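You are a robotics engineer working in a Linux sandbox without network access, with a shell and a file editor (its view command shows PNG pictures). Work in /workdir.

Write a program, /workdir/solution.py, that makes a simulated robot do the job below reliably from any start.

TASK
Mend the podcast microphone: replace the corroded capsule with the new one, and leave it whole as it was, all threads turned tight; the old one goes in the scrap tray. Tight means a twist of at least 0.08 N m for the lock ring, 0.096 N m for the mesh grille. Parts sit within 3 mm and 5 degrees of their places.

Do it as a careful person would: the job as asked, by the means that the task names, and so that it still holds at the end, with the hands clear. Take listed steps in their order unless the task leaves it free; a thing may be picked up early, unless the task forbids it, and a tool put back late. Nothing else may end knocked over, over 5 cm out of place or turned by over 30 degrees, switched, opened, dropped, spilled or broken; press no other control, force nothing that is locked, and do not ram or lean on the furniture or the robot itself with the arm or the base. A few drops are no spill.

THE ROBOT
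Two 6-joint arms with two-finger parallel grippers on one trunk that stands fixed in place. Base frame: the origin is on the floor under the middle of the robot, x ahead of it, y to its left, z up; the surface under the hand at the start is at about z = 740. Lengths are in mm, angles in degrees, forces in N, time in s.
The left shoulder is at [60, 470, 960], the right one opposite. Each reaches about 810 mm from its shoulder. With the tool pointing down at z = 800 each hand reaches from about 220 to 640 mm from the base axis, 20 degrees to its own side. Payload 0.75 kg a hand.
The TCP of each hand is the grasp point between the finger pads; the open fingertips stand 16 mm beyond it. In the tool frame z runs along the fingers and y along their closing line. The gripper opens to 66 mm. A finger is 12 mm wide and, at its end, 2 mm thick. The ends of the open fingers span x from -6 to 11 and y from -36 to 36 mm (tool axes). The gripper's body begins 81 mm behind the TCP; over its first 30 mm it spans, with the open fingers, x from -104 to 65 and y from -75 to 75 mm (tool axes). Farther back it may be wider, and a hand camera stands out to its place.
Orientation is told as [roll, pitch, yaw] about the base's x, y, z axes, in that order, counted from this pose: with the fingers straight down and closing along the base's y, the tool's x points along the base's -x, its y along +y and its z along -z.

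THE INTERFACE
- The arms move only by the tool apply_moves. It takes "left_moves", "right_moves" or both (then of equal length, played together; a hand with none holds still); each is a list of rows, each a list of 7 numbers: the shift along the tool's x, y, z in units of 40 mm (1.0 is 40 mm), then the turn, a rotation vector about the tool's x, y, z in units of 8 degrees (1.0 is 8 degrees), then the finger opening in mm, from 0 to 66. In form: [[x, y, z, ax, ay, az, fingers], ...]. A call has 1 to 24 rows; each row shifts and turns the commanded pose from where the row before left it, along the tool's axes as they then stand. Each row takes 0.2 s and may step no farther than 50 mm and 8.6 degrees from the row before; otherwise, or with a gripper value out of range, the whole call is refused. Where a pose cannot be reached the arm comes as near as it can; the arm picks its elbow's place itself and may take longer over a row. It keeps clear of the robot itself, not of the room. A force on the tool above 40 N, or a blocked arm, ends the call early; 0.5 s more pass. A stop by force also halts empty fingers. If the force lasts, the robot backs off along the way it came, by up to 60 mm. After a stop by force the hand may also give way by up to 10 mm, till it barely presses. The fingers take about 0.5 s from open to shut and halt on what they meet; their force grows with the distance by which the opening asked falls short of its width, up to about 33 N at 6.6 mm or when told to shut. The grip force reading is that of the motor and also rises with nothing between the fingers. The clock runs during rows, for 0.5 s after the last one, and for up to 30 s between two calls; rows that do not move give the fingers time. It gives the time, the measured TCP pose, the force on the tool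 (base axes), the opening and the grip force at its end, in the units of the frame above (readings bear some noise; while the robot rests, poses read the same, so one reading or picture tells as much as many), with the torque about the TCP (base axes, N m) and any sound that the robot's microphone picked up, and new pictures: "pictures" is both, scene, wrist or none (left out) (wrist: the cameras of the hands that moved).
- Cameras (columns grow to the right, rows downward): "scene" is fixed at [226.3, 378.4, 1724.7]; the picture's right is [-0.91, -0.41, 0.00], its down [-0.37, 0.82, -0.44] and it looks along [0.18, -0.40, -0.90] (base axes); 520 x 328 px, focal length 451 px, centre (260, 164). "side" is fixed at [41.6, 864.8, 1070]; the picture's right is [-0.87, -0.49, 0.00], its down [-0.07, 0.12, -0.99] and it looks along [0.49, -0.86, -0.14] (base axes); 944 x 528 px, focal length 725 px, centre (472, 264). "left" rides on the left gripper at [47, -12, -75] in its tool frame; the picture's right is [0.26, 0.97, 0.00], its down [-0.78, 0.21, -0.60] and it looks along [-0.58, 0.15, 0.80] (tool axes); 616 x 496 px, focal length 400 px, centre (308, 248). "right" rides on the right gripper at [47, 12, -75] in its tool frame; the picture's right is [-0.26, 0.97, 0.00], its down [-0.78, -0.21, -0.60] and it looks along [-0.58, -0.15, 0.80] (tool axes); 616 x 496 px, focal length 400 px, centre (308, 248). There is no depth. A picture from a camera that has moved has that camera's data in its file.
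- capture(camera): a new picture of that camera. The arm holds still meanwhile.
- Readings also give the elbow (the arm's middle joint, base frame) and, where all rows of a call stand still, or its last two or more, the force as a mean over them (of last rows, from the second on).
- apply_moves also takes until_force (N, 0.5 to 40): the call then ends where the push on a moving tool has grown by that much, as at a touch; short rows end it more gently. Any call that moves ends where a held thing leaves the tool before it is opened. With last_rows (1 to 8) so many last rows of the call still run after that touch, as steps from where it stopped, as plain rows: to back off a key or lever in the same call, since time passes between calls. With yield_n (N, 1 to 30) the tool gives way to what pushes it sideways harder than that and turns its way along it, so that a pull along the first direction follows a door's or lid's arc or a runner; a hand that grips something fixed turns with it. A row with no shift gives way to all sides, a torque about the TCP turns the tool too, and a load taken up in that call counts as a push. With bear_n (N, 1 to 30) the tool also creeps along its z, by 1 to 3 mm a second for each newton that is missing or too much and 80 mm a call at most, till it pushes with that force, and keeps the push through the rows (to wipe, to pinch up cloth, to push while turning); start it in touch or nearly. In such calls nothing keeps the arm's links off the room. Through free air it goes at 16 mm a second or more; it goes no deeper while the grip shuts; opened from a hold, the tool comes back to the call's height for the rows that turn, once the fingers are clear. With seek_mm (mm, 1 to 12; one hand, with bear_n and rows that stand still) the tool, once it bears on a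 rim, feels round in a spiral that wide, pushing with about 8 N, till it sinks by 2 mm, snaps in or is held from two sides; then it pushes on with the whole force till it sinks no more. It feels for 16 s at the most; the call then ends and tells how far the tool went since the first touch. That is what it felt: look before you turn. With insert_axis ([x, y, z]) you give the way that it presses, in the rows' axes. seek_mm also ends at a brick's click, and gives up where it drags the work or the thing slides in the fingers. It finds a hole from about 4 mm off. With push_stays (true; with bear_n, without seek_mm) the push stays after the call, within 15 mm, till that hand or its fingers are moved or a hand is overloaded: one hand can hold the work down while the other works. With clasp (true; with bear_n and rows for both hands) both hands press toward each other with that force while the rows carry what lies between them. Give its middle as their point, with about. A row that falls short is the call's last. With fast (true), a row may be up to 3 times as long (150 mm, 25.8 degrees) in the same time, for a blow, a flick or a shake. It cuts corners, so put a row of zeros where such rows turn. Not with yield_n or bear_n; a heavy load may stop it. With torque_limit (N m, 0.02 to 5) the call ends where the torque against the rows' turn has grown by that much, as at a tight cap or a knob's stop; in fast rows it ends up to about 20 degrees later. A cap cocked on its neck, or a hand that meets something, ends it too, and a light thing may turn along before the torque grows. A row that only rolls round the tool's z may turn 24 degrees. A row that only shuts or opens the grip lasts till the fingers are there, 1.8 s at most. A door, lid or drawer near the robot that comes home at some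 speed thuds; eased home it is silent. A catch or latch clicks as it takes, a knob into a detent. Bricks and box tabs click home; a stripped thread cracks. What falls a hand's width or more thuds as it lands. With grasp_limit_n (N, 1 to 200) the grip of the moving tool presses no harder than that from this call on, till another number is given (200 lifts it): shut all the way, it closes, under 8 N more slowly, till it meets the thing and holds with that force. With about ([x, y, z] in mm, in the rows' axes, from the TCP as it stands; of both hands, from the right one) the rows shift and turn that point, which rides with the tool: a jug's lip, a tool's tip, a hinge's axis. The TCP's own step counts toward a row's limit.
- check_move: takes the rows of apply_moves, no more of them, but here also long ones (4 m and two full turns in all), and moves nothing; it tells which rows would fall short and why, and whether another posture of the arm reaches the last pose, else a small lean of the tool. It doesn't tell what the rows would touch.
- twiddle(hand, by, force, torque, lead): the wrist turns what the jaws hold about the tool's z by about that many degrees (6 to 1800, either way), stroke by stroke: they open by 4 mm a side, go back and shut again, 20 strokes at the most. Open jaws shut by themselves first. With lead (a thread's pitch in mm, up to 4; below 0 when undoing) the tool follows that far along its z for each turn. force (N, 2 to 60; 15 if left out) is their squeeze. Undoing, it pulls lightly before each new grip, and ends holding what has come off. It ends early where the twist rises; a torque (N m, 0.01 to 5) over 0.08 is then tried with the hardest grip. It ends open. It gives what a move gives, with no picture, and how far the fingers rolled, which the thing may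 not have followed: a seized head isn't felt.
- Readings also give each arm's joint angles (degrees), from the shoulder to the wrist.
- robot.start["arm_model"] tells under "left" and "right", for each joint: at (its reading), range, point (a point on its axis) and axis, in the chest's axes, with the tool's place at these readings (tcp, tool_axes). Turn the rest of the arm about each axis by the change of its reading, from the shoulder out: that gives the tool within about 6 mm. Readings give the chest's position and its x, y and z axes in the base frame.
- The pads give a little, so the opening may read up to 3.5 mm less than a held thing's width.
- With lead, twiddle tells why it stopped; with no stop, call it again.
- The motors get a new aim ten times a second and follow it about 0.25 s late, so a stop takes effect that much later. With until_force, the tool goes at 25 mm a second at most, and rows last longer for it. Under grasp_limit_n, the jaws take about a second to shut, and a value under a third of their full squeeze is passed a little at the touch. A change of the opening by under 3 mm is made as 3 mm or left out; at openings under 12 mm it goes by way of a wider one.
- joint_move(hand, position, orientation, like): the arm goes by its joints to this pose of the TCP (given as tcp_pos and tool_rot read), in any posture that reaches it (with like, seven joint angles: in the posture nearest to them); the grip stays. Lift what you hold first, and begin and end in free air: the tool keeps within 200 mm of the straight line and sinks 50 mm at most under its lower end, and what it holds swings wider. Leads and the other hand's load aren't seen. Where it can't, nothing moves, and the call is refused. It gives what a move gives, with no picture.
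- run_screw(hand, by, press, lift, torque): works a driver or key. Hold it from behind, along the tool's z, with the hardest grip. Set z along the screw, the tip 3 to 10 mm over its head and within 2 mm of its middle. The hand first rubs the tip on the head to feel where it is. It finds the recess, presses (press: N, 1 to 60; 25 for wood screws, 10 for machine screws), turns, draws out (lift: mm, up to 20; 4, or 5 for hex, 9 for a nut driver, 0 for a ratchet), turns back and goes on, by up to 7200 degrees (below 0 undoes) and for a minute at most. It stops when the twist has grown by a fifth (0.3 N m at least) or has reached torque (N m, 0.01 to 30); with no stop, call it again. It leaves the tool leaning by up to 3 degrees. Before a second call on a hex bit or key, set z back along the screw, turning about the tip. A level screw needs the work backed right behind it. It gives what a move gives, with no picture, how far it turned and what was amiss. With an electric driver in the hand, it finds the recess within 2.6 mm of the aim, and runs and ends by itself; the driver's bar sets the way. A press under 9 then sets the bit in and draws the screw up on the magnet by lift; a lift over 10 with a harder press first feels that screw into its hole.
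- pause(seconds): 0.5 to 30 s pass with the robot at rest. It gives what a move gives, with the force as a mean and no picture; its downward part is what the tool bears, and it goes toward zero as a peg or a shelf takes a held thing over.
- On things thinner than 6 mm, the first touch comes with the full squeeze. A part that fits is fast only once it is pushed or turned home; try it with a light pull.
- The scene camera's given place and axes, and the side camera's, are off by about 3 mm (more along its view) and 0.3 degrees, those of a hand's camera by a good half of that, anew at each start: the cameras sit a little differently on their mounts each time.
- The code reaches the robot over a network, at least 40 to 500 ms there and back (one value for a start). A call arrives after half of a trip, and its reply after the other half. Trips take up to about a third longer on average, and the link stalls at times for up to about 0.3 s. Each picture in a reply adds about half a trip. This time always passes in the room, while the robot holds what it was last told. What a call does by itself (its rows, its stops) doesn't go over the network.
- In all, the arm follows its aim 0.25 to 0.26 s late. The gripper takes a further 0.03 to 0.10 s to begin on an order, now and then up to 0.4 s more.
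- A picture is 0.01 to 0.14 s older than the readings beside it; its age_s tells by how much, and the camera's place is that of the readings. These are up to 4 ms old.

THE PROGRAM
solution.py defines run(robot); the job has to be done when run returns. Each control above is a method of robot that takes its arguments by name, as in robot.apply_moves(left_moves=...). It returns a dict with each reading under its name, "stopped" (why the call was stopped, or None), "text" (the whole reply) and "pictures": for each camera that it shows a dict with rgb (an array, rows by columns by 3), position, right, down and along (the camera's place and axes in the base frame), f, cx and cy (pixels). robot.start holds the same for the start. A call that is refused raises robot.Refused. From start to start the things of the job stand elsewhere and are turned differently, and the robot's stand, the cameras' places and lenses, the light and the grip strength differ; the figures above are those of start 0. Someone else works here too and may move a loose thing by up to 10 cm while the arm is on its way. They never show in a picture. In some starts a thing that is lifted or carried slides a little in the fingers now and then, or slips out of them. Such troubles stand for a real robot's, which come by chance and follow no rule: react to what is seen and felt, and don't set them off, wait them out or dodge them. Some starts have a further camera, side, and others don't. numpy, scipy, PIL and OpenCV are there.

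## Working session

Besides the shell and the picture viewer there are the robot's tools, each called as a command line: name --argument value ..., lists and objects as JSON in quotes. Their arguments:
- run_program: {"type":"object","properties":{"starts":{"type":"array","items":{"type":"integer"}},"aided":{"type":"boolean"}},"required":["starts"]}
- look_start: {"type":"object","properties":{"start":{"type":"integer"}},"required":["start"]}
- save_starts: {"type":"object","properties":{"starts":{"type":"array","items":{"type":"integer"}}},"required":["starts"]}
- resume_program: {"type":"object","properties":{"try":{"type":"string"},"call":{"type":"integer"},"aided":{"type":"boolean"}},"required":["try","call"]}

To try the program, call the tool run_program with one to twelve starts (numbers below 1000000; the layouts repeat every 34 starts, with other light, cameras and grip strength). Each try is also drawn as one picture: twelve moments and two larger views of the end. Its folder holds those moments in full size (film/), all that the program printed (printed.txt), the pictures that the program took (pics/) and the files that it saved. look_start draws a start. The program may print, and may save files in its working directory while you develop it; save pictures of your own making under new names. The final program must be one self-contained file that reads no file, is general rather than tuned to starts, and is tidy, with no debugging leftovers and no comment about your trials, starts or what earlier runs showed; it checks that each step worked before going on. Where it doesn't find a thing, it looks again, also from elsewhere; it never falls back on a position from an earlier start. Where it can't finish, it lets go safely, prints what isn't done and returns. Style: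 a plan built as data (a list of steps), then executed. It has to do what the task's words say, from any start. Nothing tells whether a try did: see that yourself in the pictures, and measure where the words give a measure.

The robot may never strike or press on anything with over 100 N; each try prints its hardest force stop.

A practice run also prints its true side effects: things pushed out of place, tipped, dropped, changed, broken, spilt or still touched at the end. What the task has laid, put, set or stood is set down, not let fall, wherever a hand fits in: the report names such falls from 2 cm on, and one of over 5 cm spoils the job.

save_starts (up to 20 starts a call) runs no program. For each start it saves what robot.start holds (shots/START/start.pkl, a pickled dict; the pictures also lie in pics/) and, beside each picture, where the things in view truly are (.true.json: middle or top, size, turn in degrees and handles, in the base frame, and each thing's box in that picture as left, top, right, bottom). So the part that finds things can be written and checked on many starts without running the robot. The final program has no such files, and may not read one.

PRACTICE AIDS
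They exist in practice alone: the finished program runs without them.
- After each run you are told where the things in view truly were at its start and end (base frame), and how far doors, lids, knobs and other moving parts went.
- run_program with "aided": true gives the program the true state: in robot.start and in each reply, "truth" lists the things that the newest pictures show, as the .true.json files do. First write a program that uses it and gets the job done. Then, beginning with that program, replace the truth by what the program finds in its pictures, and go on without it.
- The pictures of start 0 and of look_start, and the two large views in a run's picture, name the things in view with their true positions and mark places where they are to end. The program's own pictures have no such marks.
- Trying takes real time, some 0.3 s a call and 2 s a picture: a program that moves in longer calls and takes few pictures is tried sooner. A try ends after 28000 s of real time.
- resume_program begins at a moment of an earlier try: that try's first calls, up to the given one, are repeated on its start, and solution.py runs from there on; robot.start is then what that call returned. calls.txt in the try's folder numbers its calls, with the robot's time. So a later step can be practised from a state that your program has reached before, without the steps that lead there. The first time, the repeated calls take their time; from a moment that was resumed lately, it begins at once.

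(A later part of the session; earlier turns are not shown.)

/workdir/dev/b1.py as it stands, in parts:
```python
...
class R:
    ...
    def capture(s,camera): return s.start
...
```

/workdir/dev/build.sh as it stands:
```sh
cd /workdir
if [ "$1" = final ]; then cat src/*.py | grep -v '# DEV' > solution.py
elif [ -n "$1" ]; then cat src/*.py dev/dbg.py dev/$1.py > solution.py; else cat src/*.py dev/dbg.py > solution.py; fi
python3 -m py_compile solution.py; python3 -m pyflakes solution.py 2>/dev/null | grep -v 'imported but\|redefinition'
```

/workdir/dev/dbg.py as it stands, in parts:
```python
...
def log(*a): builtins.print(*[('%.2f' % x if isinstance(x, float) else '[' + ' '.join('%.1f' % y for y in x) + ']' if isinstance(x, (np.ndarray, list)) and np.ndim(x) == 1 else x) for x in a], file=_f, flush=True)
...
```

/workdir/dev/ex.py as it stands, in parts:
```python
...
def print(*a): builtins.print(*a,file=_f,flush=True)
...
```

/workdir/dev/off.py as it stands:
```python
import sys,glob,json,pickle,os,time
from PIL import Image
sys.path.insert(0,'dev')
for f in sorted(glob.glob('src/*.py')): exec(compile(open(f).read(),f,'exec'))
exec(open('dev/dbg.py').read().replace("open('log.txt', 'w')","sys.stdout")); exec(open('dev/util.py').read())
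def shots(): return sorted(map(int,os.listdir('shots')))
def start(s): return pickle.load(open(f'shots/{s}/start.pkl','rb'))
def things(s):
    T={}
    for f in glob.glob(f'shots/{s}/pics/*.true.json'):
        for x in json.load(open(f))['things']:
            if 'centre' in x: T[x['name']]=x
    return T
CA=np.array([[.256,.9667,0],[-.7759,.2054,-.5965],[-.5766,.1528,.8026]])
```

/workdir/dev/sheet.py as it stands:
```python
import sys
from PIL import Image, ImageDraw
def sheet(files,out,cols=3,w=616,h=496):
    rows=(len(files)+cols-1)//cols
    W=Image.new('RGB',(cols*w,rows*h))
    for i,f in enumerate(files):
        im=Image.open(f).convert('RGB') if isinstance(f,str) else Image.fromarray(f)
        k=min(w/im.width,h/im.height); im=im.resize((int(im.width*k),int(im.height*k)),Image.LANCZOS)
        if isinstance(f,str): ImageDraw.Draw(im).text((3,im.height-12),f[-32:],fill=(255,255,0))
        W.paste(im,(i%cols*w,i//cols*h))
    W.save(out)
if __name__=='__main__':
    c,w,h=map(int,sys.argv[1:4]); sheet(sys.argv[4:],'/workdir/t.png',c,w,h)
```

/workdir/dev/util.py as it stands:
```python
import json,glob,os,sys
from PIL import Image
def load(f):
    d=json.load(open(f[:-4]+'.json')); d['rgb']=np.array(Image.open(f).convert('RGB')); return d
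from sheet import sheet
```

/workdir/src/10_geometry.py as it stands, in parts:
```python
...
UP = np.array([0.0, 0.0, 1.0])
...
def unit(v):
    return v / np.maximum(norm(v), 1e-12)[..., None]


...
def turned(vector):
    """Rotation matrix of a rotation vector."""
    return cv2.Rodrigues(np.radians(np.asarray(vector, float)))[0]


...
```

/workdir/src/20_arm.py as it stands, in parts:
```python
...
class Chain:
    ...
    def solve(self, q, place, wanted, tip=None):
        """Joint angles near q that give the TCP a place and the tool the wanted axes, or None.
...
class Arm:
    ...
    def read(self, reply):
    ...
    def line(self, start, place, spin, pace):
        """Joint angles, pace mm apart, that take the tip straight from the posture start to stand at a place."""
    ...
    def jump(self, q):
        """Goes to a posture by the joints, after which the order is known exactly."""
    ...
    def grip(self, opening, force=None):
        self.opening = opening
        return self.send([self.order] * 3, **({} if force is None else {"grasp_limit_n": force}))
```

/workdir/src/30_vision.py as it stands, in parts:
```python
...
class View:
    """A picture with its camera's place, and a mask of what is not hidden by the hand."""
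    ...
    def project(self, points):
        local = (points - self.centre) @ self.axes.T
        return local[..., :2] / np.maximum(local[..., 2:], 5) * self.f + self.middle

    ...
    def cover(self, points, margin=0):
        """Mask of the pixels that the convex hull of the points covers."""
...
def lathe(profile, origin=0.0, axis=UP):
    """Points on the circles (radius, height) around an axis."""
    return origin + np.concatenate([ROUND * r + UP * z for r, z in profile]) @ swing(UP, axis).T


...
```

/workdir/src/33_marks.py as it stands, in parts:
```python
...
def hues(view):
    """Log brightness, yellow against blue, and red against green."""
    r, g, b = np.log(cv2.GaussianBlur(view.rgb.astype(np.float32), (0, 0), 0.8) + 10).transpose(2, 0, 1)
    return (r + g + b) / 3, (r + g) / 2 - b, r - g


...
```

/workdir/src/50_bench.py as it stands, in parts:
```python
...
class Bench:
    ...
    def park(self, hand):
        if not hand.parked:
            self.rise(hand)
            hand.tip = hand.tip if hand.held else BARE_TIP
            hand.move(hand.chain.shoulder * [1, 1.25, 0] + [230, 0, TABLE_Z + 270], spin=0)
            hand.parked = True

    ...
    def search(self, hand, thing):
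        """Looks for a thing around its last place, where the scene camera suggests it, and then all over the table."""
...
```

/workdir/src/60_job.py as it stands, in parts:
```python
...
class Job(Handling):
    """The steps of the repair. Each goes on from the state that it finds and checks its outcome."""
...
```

View /workdir/t.png

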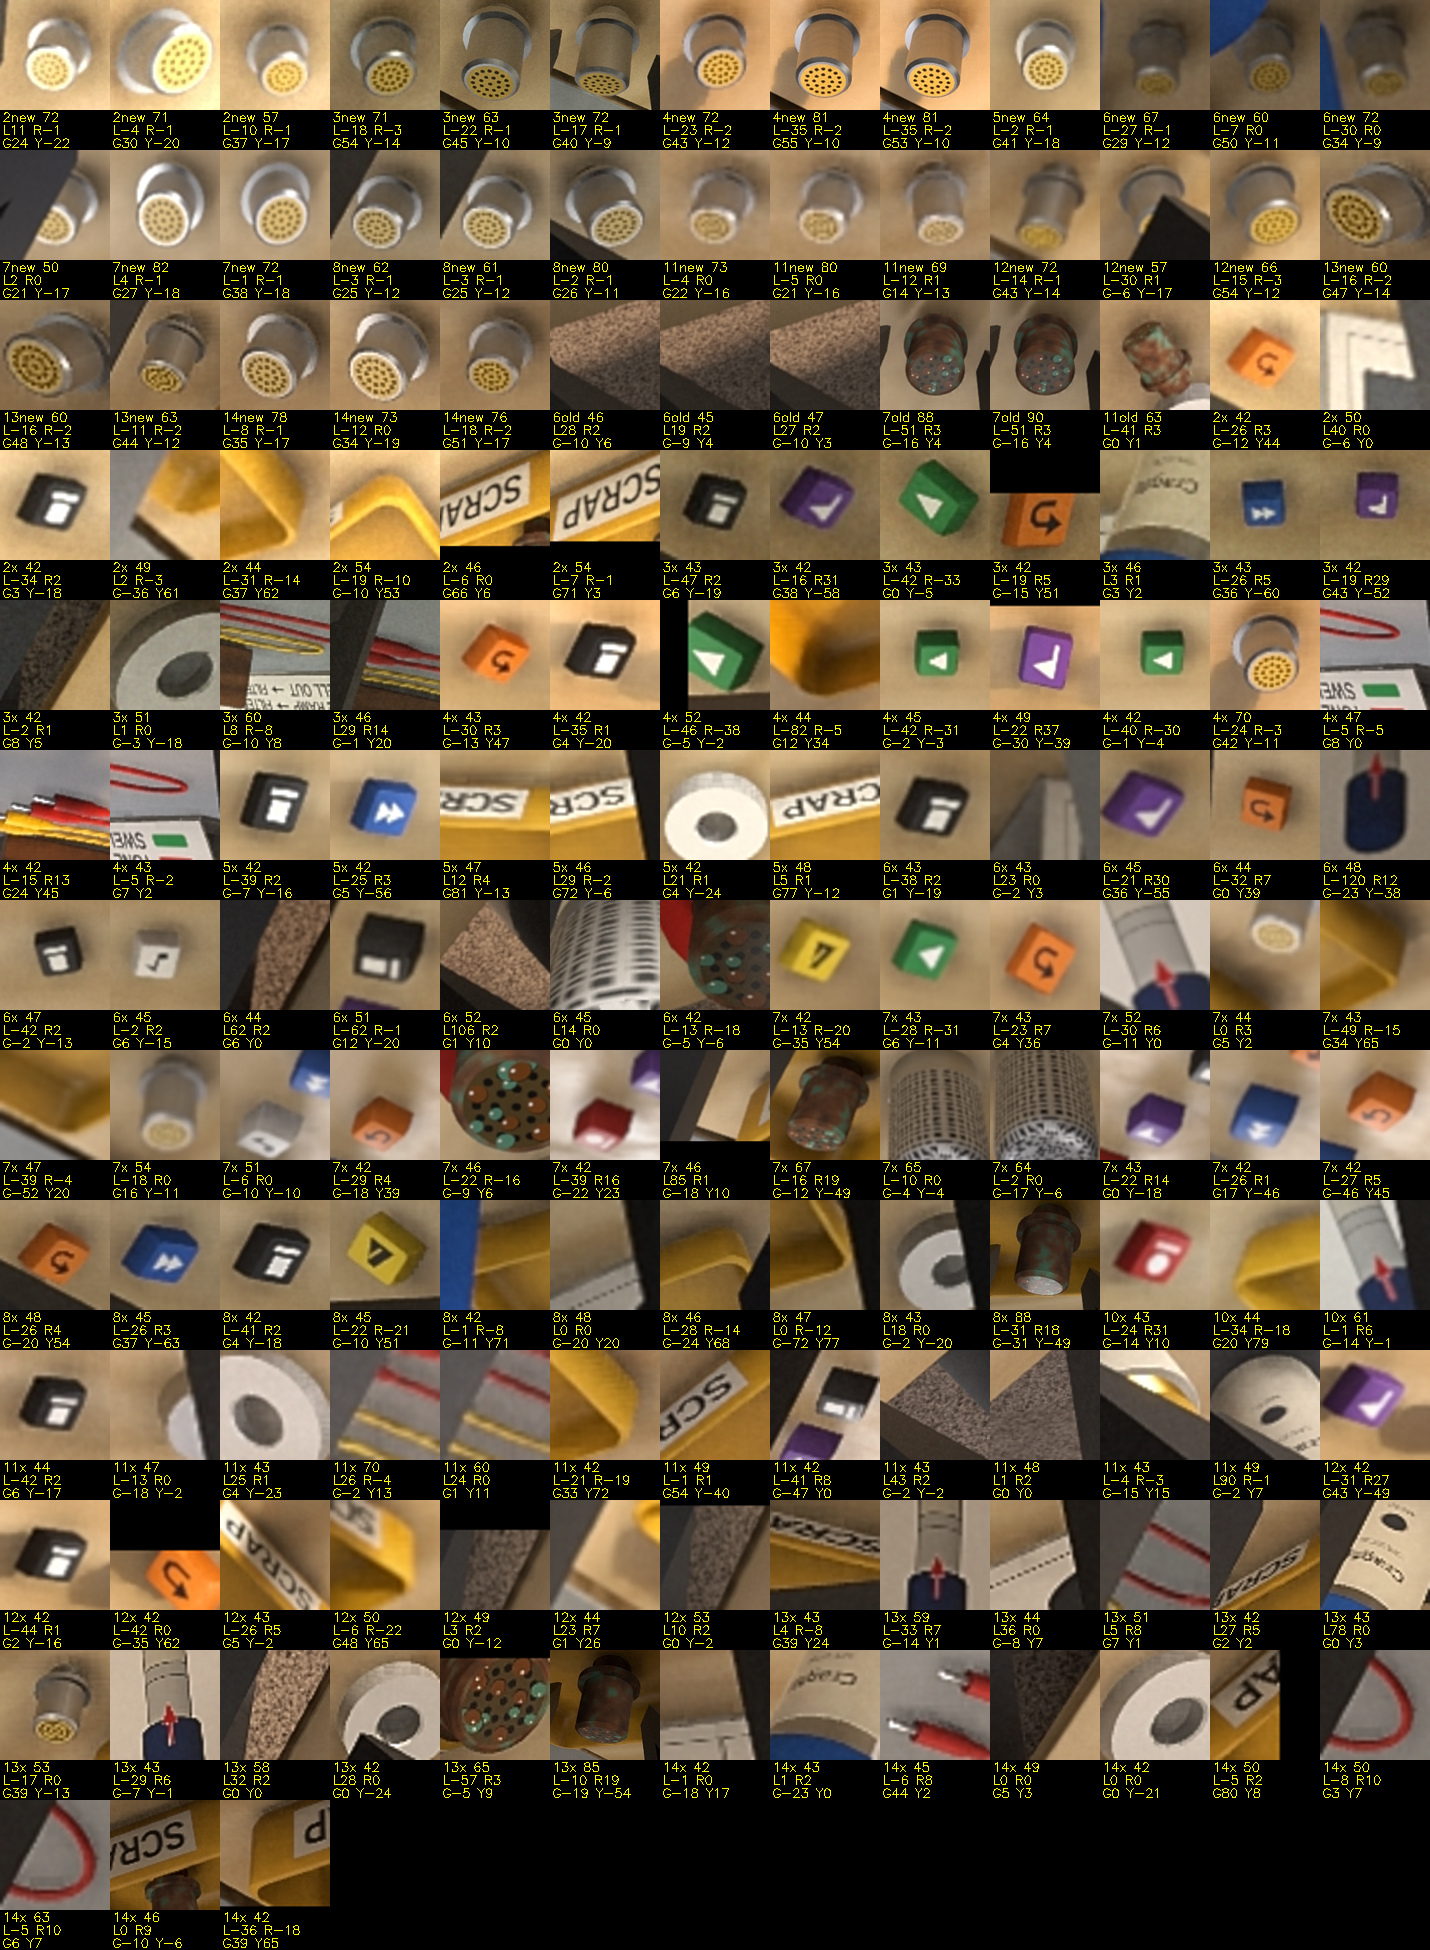

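```bash
cd /workdir; cat > dev/p9.py <<'E'
def run(robot):
    B=Job(robot); L=B.left; B.park(B.right); ims=[]
    v=View(robot.capture(camera='side')['pictures']['side']); P=np.array([260,480,1000.])
    y=unit(P+UP*70-v.centre)
    for k,z in enumerate((-UP,)):
      for w in (0,90):
        z=unit(z-y*(z@y)); R=np.array([np.cross(y,z),y,z]).T@turned([0,0,w])
        q=L.chain.solve(np.array([0,0,100,0,70,0.]),P,R); q[5]=(q[5]+180)%360-180; L.jump(q); L.grip(20)
        v=View(robot.capture(camera='side')['pictures']['side'])
        g=np.stack(np.meshgrid(np.arange(-130,130,.4),np.arange(-260,40,.4)),-1)
        pts=L.p+g[...,:1]*L.axes[:,0 if w==0 else 1]+g[...,1:]*L.axes[:,2]
        im=cv2.remap(v.rgb,v.project(pts).astype(np.float32),None,cv2.INTER_LINEAR); im=(np.sqrt(im/255.)*255).astype(np.uint8)
        for a in range(-120,130,20): cv2.line(im,(int((a+130)/.4),0),(int((a+130)/.4),750),(0,255,0) if a else (255,0,0),1)
        for a in range(-260,40,20): cv2.line(im,(0,int((a+260)/.4)),(650,int((a+260)/.4)),(0,255,0) if a%100 else (255,0,0),1)
        ims.append(im)
    Image.fromarray(np.concatenate(ims,1)).save('g.png')
E
sh dev/build.sh p9; cat > dev/c3.py <<'E'
import os,re; os.chdir('/workdir'); exec(open('dev/off.py').read())
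D=pickle.load(open('/tmp/D.pkl','rb')); R={}
for s,f,kind,sc,o,a in D:
    v=View(load(f)); H=hues(v); P=[(12.5,8.5),(12.5,11),(10,30)]
    ins=v.cover(lathe(P,o,a),-2)
    if ins.sum()<20: continue
    if kind=='x' and sc>.66 and s in (7,8,13): kind='old'
    if kind=='old' and sc<.6: kind='x'
    R.setdefault(kind,[]).append([H[1][ins].mean(),(H[2]-H[1]/2)[ins].mean(),H[2][ins].std(),np.percentile(H[2][ins],85)])
np.set_printoptions(precision=2)
for k in R: print(k,len(R[k]),np.min(R[k],0),np.median(R[k],0),np.max(R[k],0))
E
python3 dev/c3.py
```

```text
x 248 [-0.3  -0.45  0.01  0.06] [0.25 0.01 0.07 0.23] [1.37 0.4  0.47 1.1 ]
new 70 [ 0.15 -0.09  0.03  0.12] [ 0.36 -0.03  0.05  0.19] [0.52 0.01 0.09 0.28]
old 11 [0.23 0.01 0.01 0.14] [0.41 0.03 0.15 0.38] [0.45 0.06 0.18 0.42]
```

resume_program --try "027_start0" --call 1

```text
start 0: the program ran to its end; ended at 17 s after 10 calls; force stops 0; side effects: none; picture: runs/035_start0/film.png
truly, at the start (base frame, mm): podcast microphone middle [479.0, 156.0, 796.0], turned -60.0 degrees; new capsule middle [294.0, -88.0, 755.0], turned -145.0 degrees; foam windscreen middle [479.0, 156.0, 876.0], turned -60.0 degrees; mesh grille middle [479.0, 156.0, 864.0], turned -60.0 degrees; scrap tray top [502.0, -70.0, 744.0], turned -90.0 degrees; capsule holder middle [362.0, -40.0, 746.0], turned 90.0 degrees; scrap tray middle [502.0, -70.0, 753.0], turned -90.0 degrees; red plug middle [408.0, -425.0, 745.0], turned 90.0 degrees; black keycap middle [362.0, 456.0, 745.0], turned -84.0 degrees
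truly, at the end (base frame, mm): podcast microphone middle [479.0, 156.0, 796.0], turned -60.0 degrees; new capsule middle [294.0, -88.0, 755.0], turned -145.0 degrees; foam windscreen middle [479.0, 156.0, 876.0], turned -60.0 degrees; mesh grille middle [479.0, 156.0, 864.0], turned -60.0 degrees; scrap tray top [502.0, -70.0, 744.0], turned -90.0 degrees; purple keycap middle [362.0, 508.0, 745.0], turned -92.0 degrees; black keycap middle [362.0, 456.0, 745.0], turned -84.0 degrees; red keycap middle [362.0, 560.0, 745.0], turned -94.0 degrees; blue keycap middle [422.0, 508.0, 745.0], turned -84.0 degrees; orange keycap middle [422.0, 456.0, 745.0], turned -99.0 degrees; white keycap middle [422.0, 560.0, 745.0], turned -99.0 degrees; red plug middle [408.0, -465.0, 745.0], turned 90.0 degrees; red plug middle [408.0, -425.0, 745.0], turned 90.0 degrees; green keycap middle [482.0, 508.0, 745.0], turned -90.0 degrees; yellow keycap middle [482.0, 560.0, 745.0], turned -92.0 degrees; jog wheel middle [542.0, 450.0, 748.0], turned 90.0 degrees
```

```bash
cd /workdir; cp $(ls -d runs/* | tail -1)/g.png t.png
```

```text
(no output)
```

View /workdir/t.png

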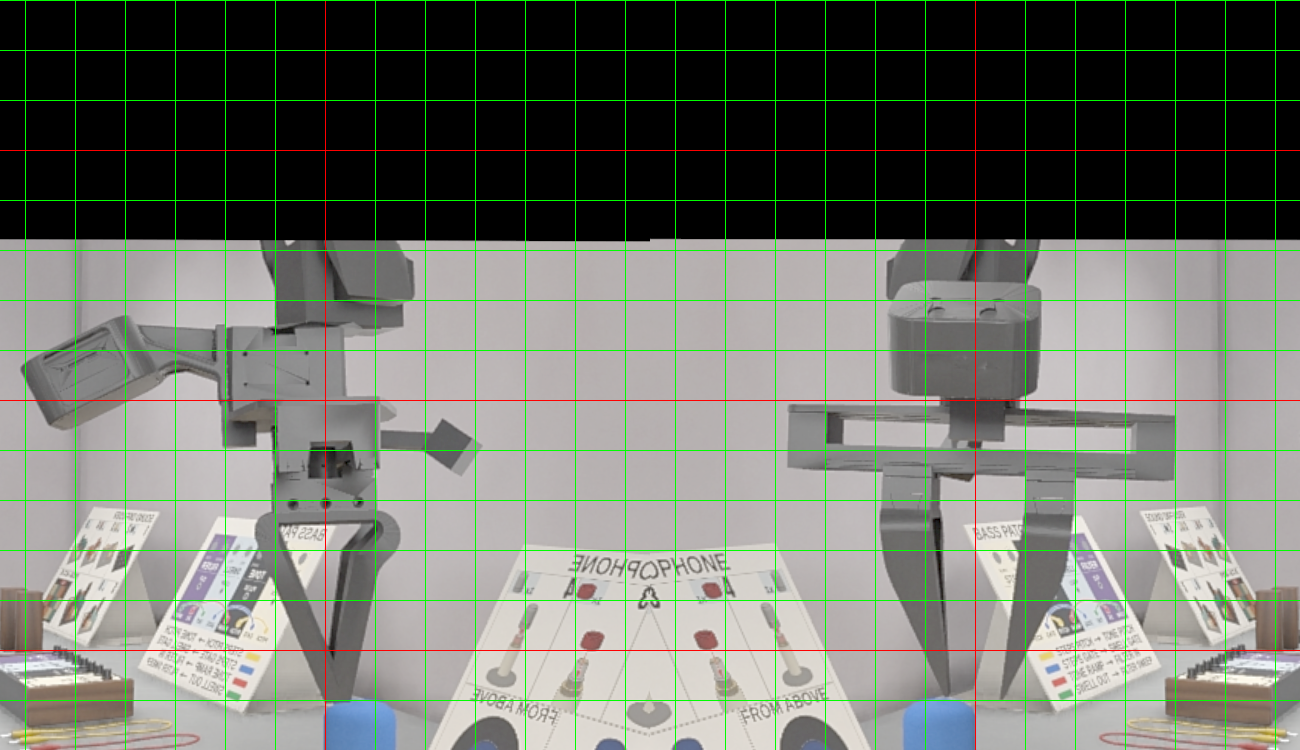

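```bash
cd /workdir; cat > dev/crops.py <<'E'
import glob,re,subprocess,sys
fs=[]; sc=[]
for d in sorted(glob.glob('runs/'+sys.argv[1])):
    for l in open(d+'/log.txt'):
        if re.search(sys.argv[2],l) and l.startswith('  #'):
            n=int(re.search(r'#(\d+)',l).group(1)); fs.append('%s/m%03d.jpg'%(d,n)); sc.append(float(l.split('score')[1].split()[0]))
o=sorted(range(len(fs)),key=lambda i:sc[i])[:int(sys.argv[3])]
print(len(sc),[sc[i] for i in o]); w=sys.argv[4] if len(sys.argv)>4 else '300'
subprocess.run(['python3','dev/sheet.py',str(1500//int(w)),w,w]+[fs[i] for i in o])
E
python3 dev/crops.py '03[23]_*' 'see mesh grille \[\S+ \S+ 7[34]' 15
```

```text
27 [0.37, 0.48, 0.48, 0.5, 0.51, 0.51, 0.52, 0.54, 0.54, 0.55, 0.55, 0.55, 0.56, 0.56, 0.57]
```

View /workdir/t.png

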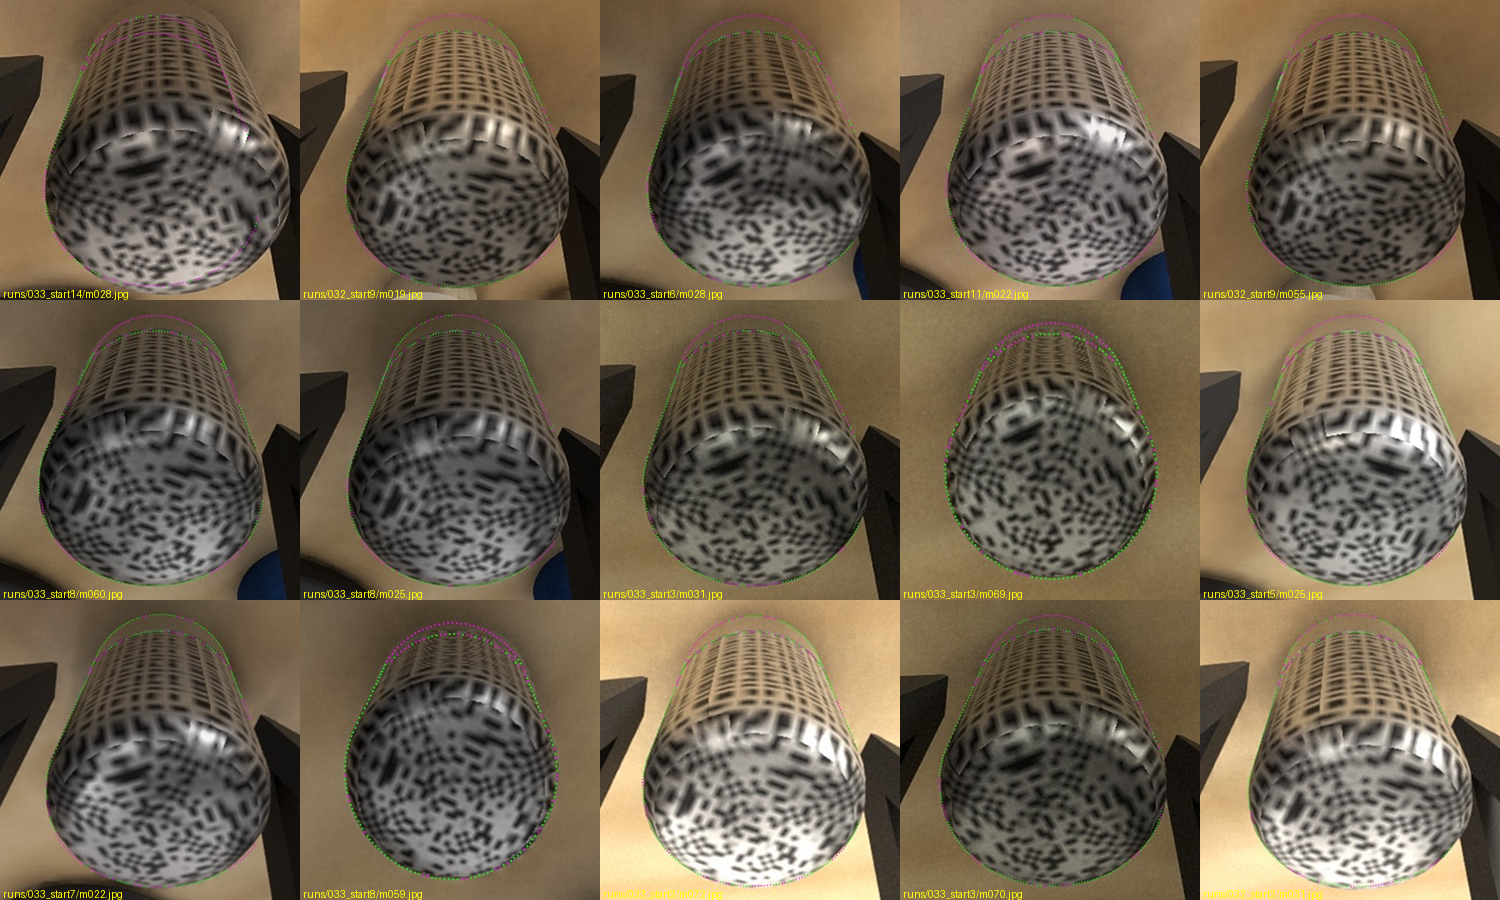

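```bash
cd /workdir && ls src dev && wc -l src/*.py && cat src/10_geometry.py src/20_arm.py
```

```text
dev:
a1.py
a2.py
a3.py
a4.py
a5.py
a6.py
a7.py
a8.py
a9.py
b1.py
b2.py
b3.py
b4.py
b5.py
b6.py
brief.sh
build.sh
bundle.py
c1.py
c2.py
c3.py
crop.py
crops.py
dbg.py
e1.py
e2.py
e3.py
e4.py
e5.py
e6.py
e7.py
ed.py
ex.py
last.sh
lib0.py
off.py
p1.py
p2.py
p3.py
p4.py
p5.py
p6.py
p7.py
p8.py
p9.py
pb.py
plot.py
sheet.py
sum.sh
util.py
vis0.py

src:
10_geometry.py
20_arm.py
30_vision.py
33_marks.py
35_shapes.py
40_hand.py
50_bench.py
60_job.py
   57 src/10_geometry.py
  227 src/20_arm.py
  230 src/30_vision.py
   75 src/33_marks.py
  113 src/35_shapes.py
  117 src/40_hand.py
  202 src/50_bench.py
  351 src/60_job.py
 1372 total
"""Mend the podcast microphone: take it apart, swap the capsule, put it together again.

Lengths are in mm, angles in degrees, forces in N and torques in N m.
"""
import copy

import cv2
import numpy as np
from scipy.spatial.transform import Rotation

UP = np.array([0.0, 0.0, 1.0])
TABLE_Z = 740.0
FINGERS_DOWN = np.diag([-1.0, 1.0, -1.0])


class Trouble(Exception):
    """A step did not work out."""


class Slipped(Trouble):
    """A part has left the fingers."""


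# ---------------------------------------------------------------- geometry

def norm(v):
    return np.linalg.norm(v, axis=-1)


def unit(v):
    return v / np.maximum(norm(v), 1e-12)[..., None]


def flat(v):
    """The level part of a vector."""
    return np.asarray(v, float) * [1, 1, 0]


def turned(vector):
    """Rotation matrix of a rotation vector."""
    return cv2.Rodrigues(np.radians(np.asarray(vector, float)))[0]


def turn_of(matrix):
    """Rotation vector of a rotation matrix."""
    return np.degrees(Rotation.from_matrix(matrix).as_rotvec())


def angle(a, b):
    return np.degrees(np.arctan2(norm(np.cross(a, b)), a @ b))


def swing(a, b):
    """The least rotation that takes direction a to direction b."""
    return turned(unit(np.cross(a, b)) * angle(a, b))


# ---------------------------------------------------------------- arms

BARE_TIP = np.array([[0.0, 0, 0], [0, 0, -1]])


class Chain:
    """Kinematics of one arm, from the model that the robot gives at the start."""

    def __init__(self, start, name):
        model = start["arm_model"][name]
        self.used = [i for i, (low, high) in enumerate(model["range"]) if high > low]
        origin, axes = np.array(start["chest position"]), np.array(start["chest axes"])
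        self.rest = np.array(model["at"])[self.used]
        self.points = origin + np.array(model["point"])[self.used] @ axes
        self.axes = unit(np.array(model["axis"])[self.used] @ axes)
        self.low, self.high = np.array(model["range"])[self.used].T + [[3], [-3]]
        self.low[2] = 22.0
        self.tcp = origin + np.array(model["tcp"]) @ axes
        self.tool = Rotation.from_matrix((np.array(model["tool_axes"]) @ axes).T).as_matrix()
        self.shoulder = self.points[1]

    def forward(self, q, point=(0, 0, 0)):
        """Place of a point of the tool, the tool's axes and the Jacobian (per degree) at joint angles q."""
        rot, shift, axes, points = np.eye(3), np.zeros(3), [], []
        for axis, pivot, by in zip(self.axes, self.points, q - self.rest):
            axes.append(rot @ axis)
            points.append(rot @ pivot + shift)
            step = turned(axis * by)
            shift, rot = shift + rot @ (pivot - step @ pivot), rot @ step
        place, axes = rot @ (self.tcp + self.tool @ point) + shift, np.array(axes)
        return place, rot @ self.tool, np.r_[np.radians(np.cross(axes, place - points)).T, axes.T]

    def solve(self, q, place, wanted, tip=None):
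        """Joint angles near q that give the TCP a place and the tool the wanted axes, or None.

        With a tip (a point and a direction in the tool's axes) that point gets the place and that
        direction becomes the wanted one, while the last joint stays as it is.
        """
        q = np.array(q, float)
        for _ in range(40):
            if tip is None:
                p, axes, jac = self.forward(q)
                miss = np.r_[place - p, turn_of(wanted @ axes.T)]
            else:
                p, axes, jac = self.forward(q, tip[0])
                axis, jac = axes @ tip[1], jac[:, :5]
                jac[3:] -= np.outer(axis, axis @ jac[3:])
                miss = np.r_[place - p, unit(np.cross(axis, wanted)) * angle(axis, wanted)]
            if abs(miss).max() < 0.005:
                return q
            step = np.linalg.solve(jac.T @ jac + 1e-4 * np.eye(jac.shape[1]), jac.T @ miss)
            q[:len(step)] += step * min(1.0, 15 / abs(step).max())
            q[2] = max(q[2], 5.0)
        return None

    def posture(self, place, lean, spin, tip, near=None):
        """Elbow-up joint angles within the joints' ranges for a tip's place and direction, or None."""
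        bearing = np.degrees(np.arctan2(*(place - self.shoulder)[1::-1])) * self.axes[0, 2]
        q = self.solve(np.r_[[bearing, 30, 80, 0, 60] if near is None else near[:5], spin], place, lean, tip)
        return q if q is not None and (q >= self.low).all() and (q <= self.high).all() else None


class Arm:
    """One arm with soft, sticky joints, steered joint by joint through rows of tool steps.

    A joint rests anywhere within a band around its order plus its sag. So it is moved by
    ordering it past its goal by half that band, and then eased to the band's middle,
    where friction holds it.

    Moves steer the tip: the foot and the axis of the part that is held or about to be gripped,
    in the tool's true axes. skew turns the wrist as it is read into the wrist as it truly is.
    """

    def __init__(self, robot, name):
        self.robot, self.name = robot, name
        self.chain = Chain(robot.start, name)
        self.read(robot.start)
        self.goal = self.q.copy()
        self.order = self.q - self.slack(self.q)[0]
        self.lead = np.zeros(6)
        self.bias = np.zeros(6)
        self.opening = 66.0
        self.skew = np.eye(3)
        self.tip = BARE_TIP

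    def read(self, reply):
        self.reply = reply
        self.p = np.array(reply[self.name + "_tcp_pos"])
        self.axes = Rotation.from_euler("xyz", reply[self.name + "_tool_rot"], degrees=True).as_matrix() @ FINGERS_DOWN
        self.width = reply[self.name + "_gripper_width"]
        self.twist = -float(np.array(reply[self.name + "_wrist_torque"]) @ self.axes[:, 2])
        coarse = np.array(reply[self.name + "_joint angles"])[self.chain.used]
        fine = self.chain.solve(coarse, self.p, self.axes)
        self.q = coarse if fine is None else fine

    def error(self, spin):
        """The tool's true axes within its axes as read."""
        roll = turned(self.chain.tool.T @ self.chain.axes[5] * spin)
        return roll.T @ self.skew @ roll

    def tip_pose(self, q):
        point, axis = self.tip @ self.error(q[5]).T
        place, axes, jac = self.chain.forward(q, point)
        return place, axes @ axis, jac

    def posture(self, place, spin, lean=UP, near=None, tip=None):
        return self.chain.posture(place, lean, spin, (self.tip if tip is None else tip) @ self.error(spin).T, near)

    @property
    def at(self):
        return self.tip_pose(self.q)[0]

    def slack(self, q):
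        """Each joint's sag and half the width of its friction band."""
        p, axes, _ = self.chain.forward(q)
        reach = norm(flat(p - 170 * axes[:, 2] - self.chain.shoulder))
        return (np.array([0, 0.003 * reach - 0.3, 0.55, 0, 0, 0]),
                np.array([0.2, 0.3 + 0.001 * reach, 0.58, 0.2, 0.22, 0.33]))

    def order_for(self, q, lead):
        sag, band = self.slack(q)
        return q - sag - self.bias + band * lead

    def send(self, orders, **options):
        """Plays joint orders as rows. Gives the reason if the robot stopped them."""
        rows = []
        for order in orders:
            (p, axes, _), (p_end, axes_end, _) = self.chain.forward(self.order), self.chain.forward(order)
            only_rolls = abs(order - self.order)[:5].max() < 1e-6
            turn = norm(turn_of(axes.T @ axes_end))
            count = int(max(norm(p_end - p) / 48, turn / (23.5 if only_rolls else 8.4))) + 1
            for q in np.linspace(self.order, order, count + 1)[1:]:
                p_next, axes_next, _ = self.chain.forward(q)
                row = np.r_[axes.T @ (p_next - p) / 40, turn_of(axes.T @ axes_next) / 8]
                if only_rolls:
                    row[:5] = 0
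                rows.append([*map(float, row), float(self.opening)])
                p, axes = p_next, axes_next
            self.order = np.array(order)
        for i in range(0, len(rows), 24):
            self.read(self.robot.apply_moves(**{self.name + "_moves": rows[i:i + 24]}, **options))
            if self.reply["stopped"]:
                reason = self.reply["stopped"]
                show(self, "STOPPED")  # DEV
                self.order = self.q.copy()
                self.jump(self.q)
                return reason
        return None

    def follow(self, path, ease=True, **options):
        """Moves through the given joint angles."""
        orders = []
        for q in path:
            self.lead = np.clip(self.lead + (q - self.goal) / 0.06, -1, 1)
            self.goal = np.array(q)
            orders.append(self.order_for(q, self.lead))
        if ease:
            self.lead = np.zeros(6)
            orders += [orders[-1]] * 3 + [self.order_for(self.goal, self.lead)]
        return self.send(orders, **options)

    def line(self, start, place, spin, pace):
        """Joint angles, pace mm apart, that take the tip straight from the posture start to stand at a place."""
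        p, lean, _ = self.tip_pose(start)
        count = int(max(norm(place - p) / pace, angle(lean, UP) / 5, abs(spin - start[5]) / 7)) + 1
        path, q = [start], None
        for t in np.linspace(0, 1, count + 1)[1:]:
            q = self.posture(p + (place - p) * t, start[5] + (spin - start[5]) * t, unit(lean + (UP - lean) * t), path[-1])
            path += [] if q is None else [q]
        if q is None:
            raise Trouble("the %s hand does not reach %s" % (self.name, np.round(place)))
        return path[1:]

    def move(self, *places, spin=None, pace=35.0, **options):
        """Takes the tip through the places in straight lines."""
        path = [self.goal]
        for place in places:
            path += self.line(path[-1], np.asarray(place, float), self.goal[5] if spin is None else spin, pace)
        return self.follow(path[1:], **options)

    def settle(self, place, across=0.6, height=1.0):
        """Corrects the tip's pose till it reads right, with the wrist and shoulder alone if they can do it."""
        for _ in range(8):
            p, lean, jac = self.tip_pose(self.q)
            miss = place - p
            if norm(miss[:2]) < across and abs(miss[2]) < height and angle(lean, UP) < 0.8:
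                return
            self.goal = np.r_[self.q[:5], self.goal[5]]
            joints = [3, 4] + [1] * int(abs(miss[2]) > 0.8 * height)
            q = self.goal.copy()
            q[joints] += np.linalg.lstsq(jac[:len(joints), joints], miss[:len(joints)], rcond=None)[0]
            if norm(miss) > 6 or angle(self.tip_pose(q)[1], UP) > 0.6:
                q[:5] = self.line(self.q, place, self.q[5], 50)[-1][:5]
            driven = abs(q - self.goal) > 0.06
            self.follow([q])
            self.bias[1:3] += 0.2 * ((self.q - q).clip(-0.5, 0.5) * driven - 0.3 * self.bias)[1:3]

    def relax(self):
        """Stays where it is without pushing."""
        self.goal, self.lead = self.q.copy(), np.zeros(6)
        self.send([self.order_for(self.goal, self.lead)])

    def jump(self, q):
        """Goes to a posture by the joints, after which the order is known exactly."""
        self.goal, self.lead = np.array(q), np.zeros(6)
        order = self.order_for(self.goal, self.lead)
        p, axes, _ = self.chain.forward(order)
        rpy = Rotation.from_matrix(axes @ FINGERS_DOWN).as_euler("xyz", degrees=True)
        try:
            self.read(self.robot.joint_move(hand=self.name, position=p.tolist(), orientation=rpy.tolist(),
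                                            like=np.insert(order, 2, 0).tolist()))
        except self.robot.Refused:
            return False
        self.order = self.q.copy() if self.reply["stopped"] else order
        return not self.reply["stopped"]

    def roll(self, spin, rate=22.0, **options):
        """Turns the last joint alone, the others keeping their orders."""
        order = np.r_[self.order[:5], spin]
        self.goal = np.r_[self.goal[:5], spin]
        return self.send(np.linspace(self.order, order, int(abs(spin - self.order[5]) / rate) + 2)[1:], **options)

    def grip(self, opening, force=None):
        self.opening = opening
        return self.send([self.order] * 3, **({} if force is None else {"grasp_limit_n": force}))
```

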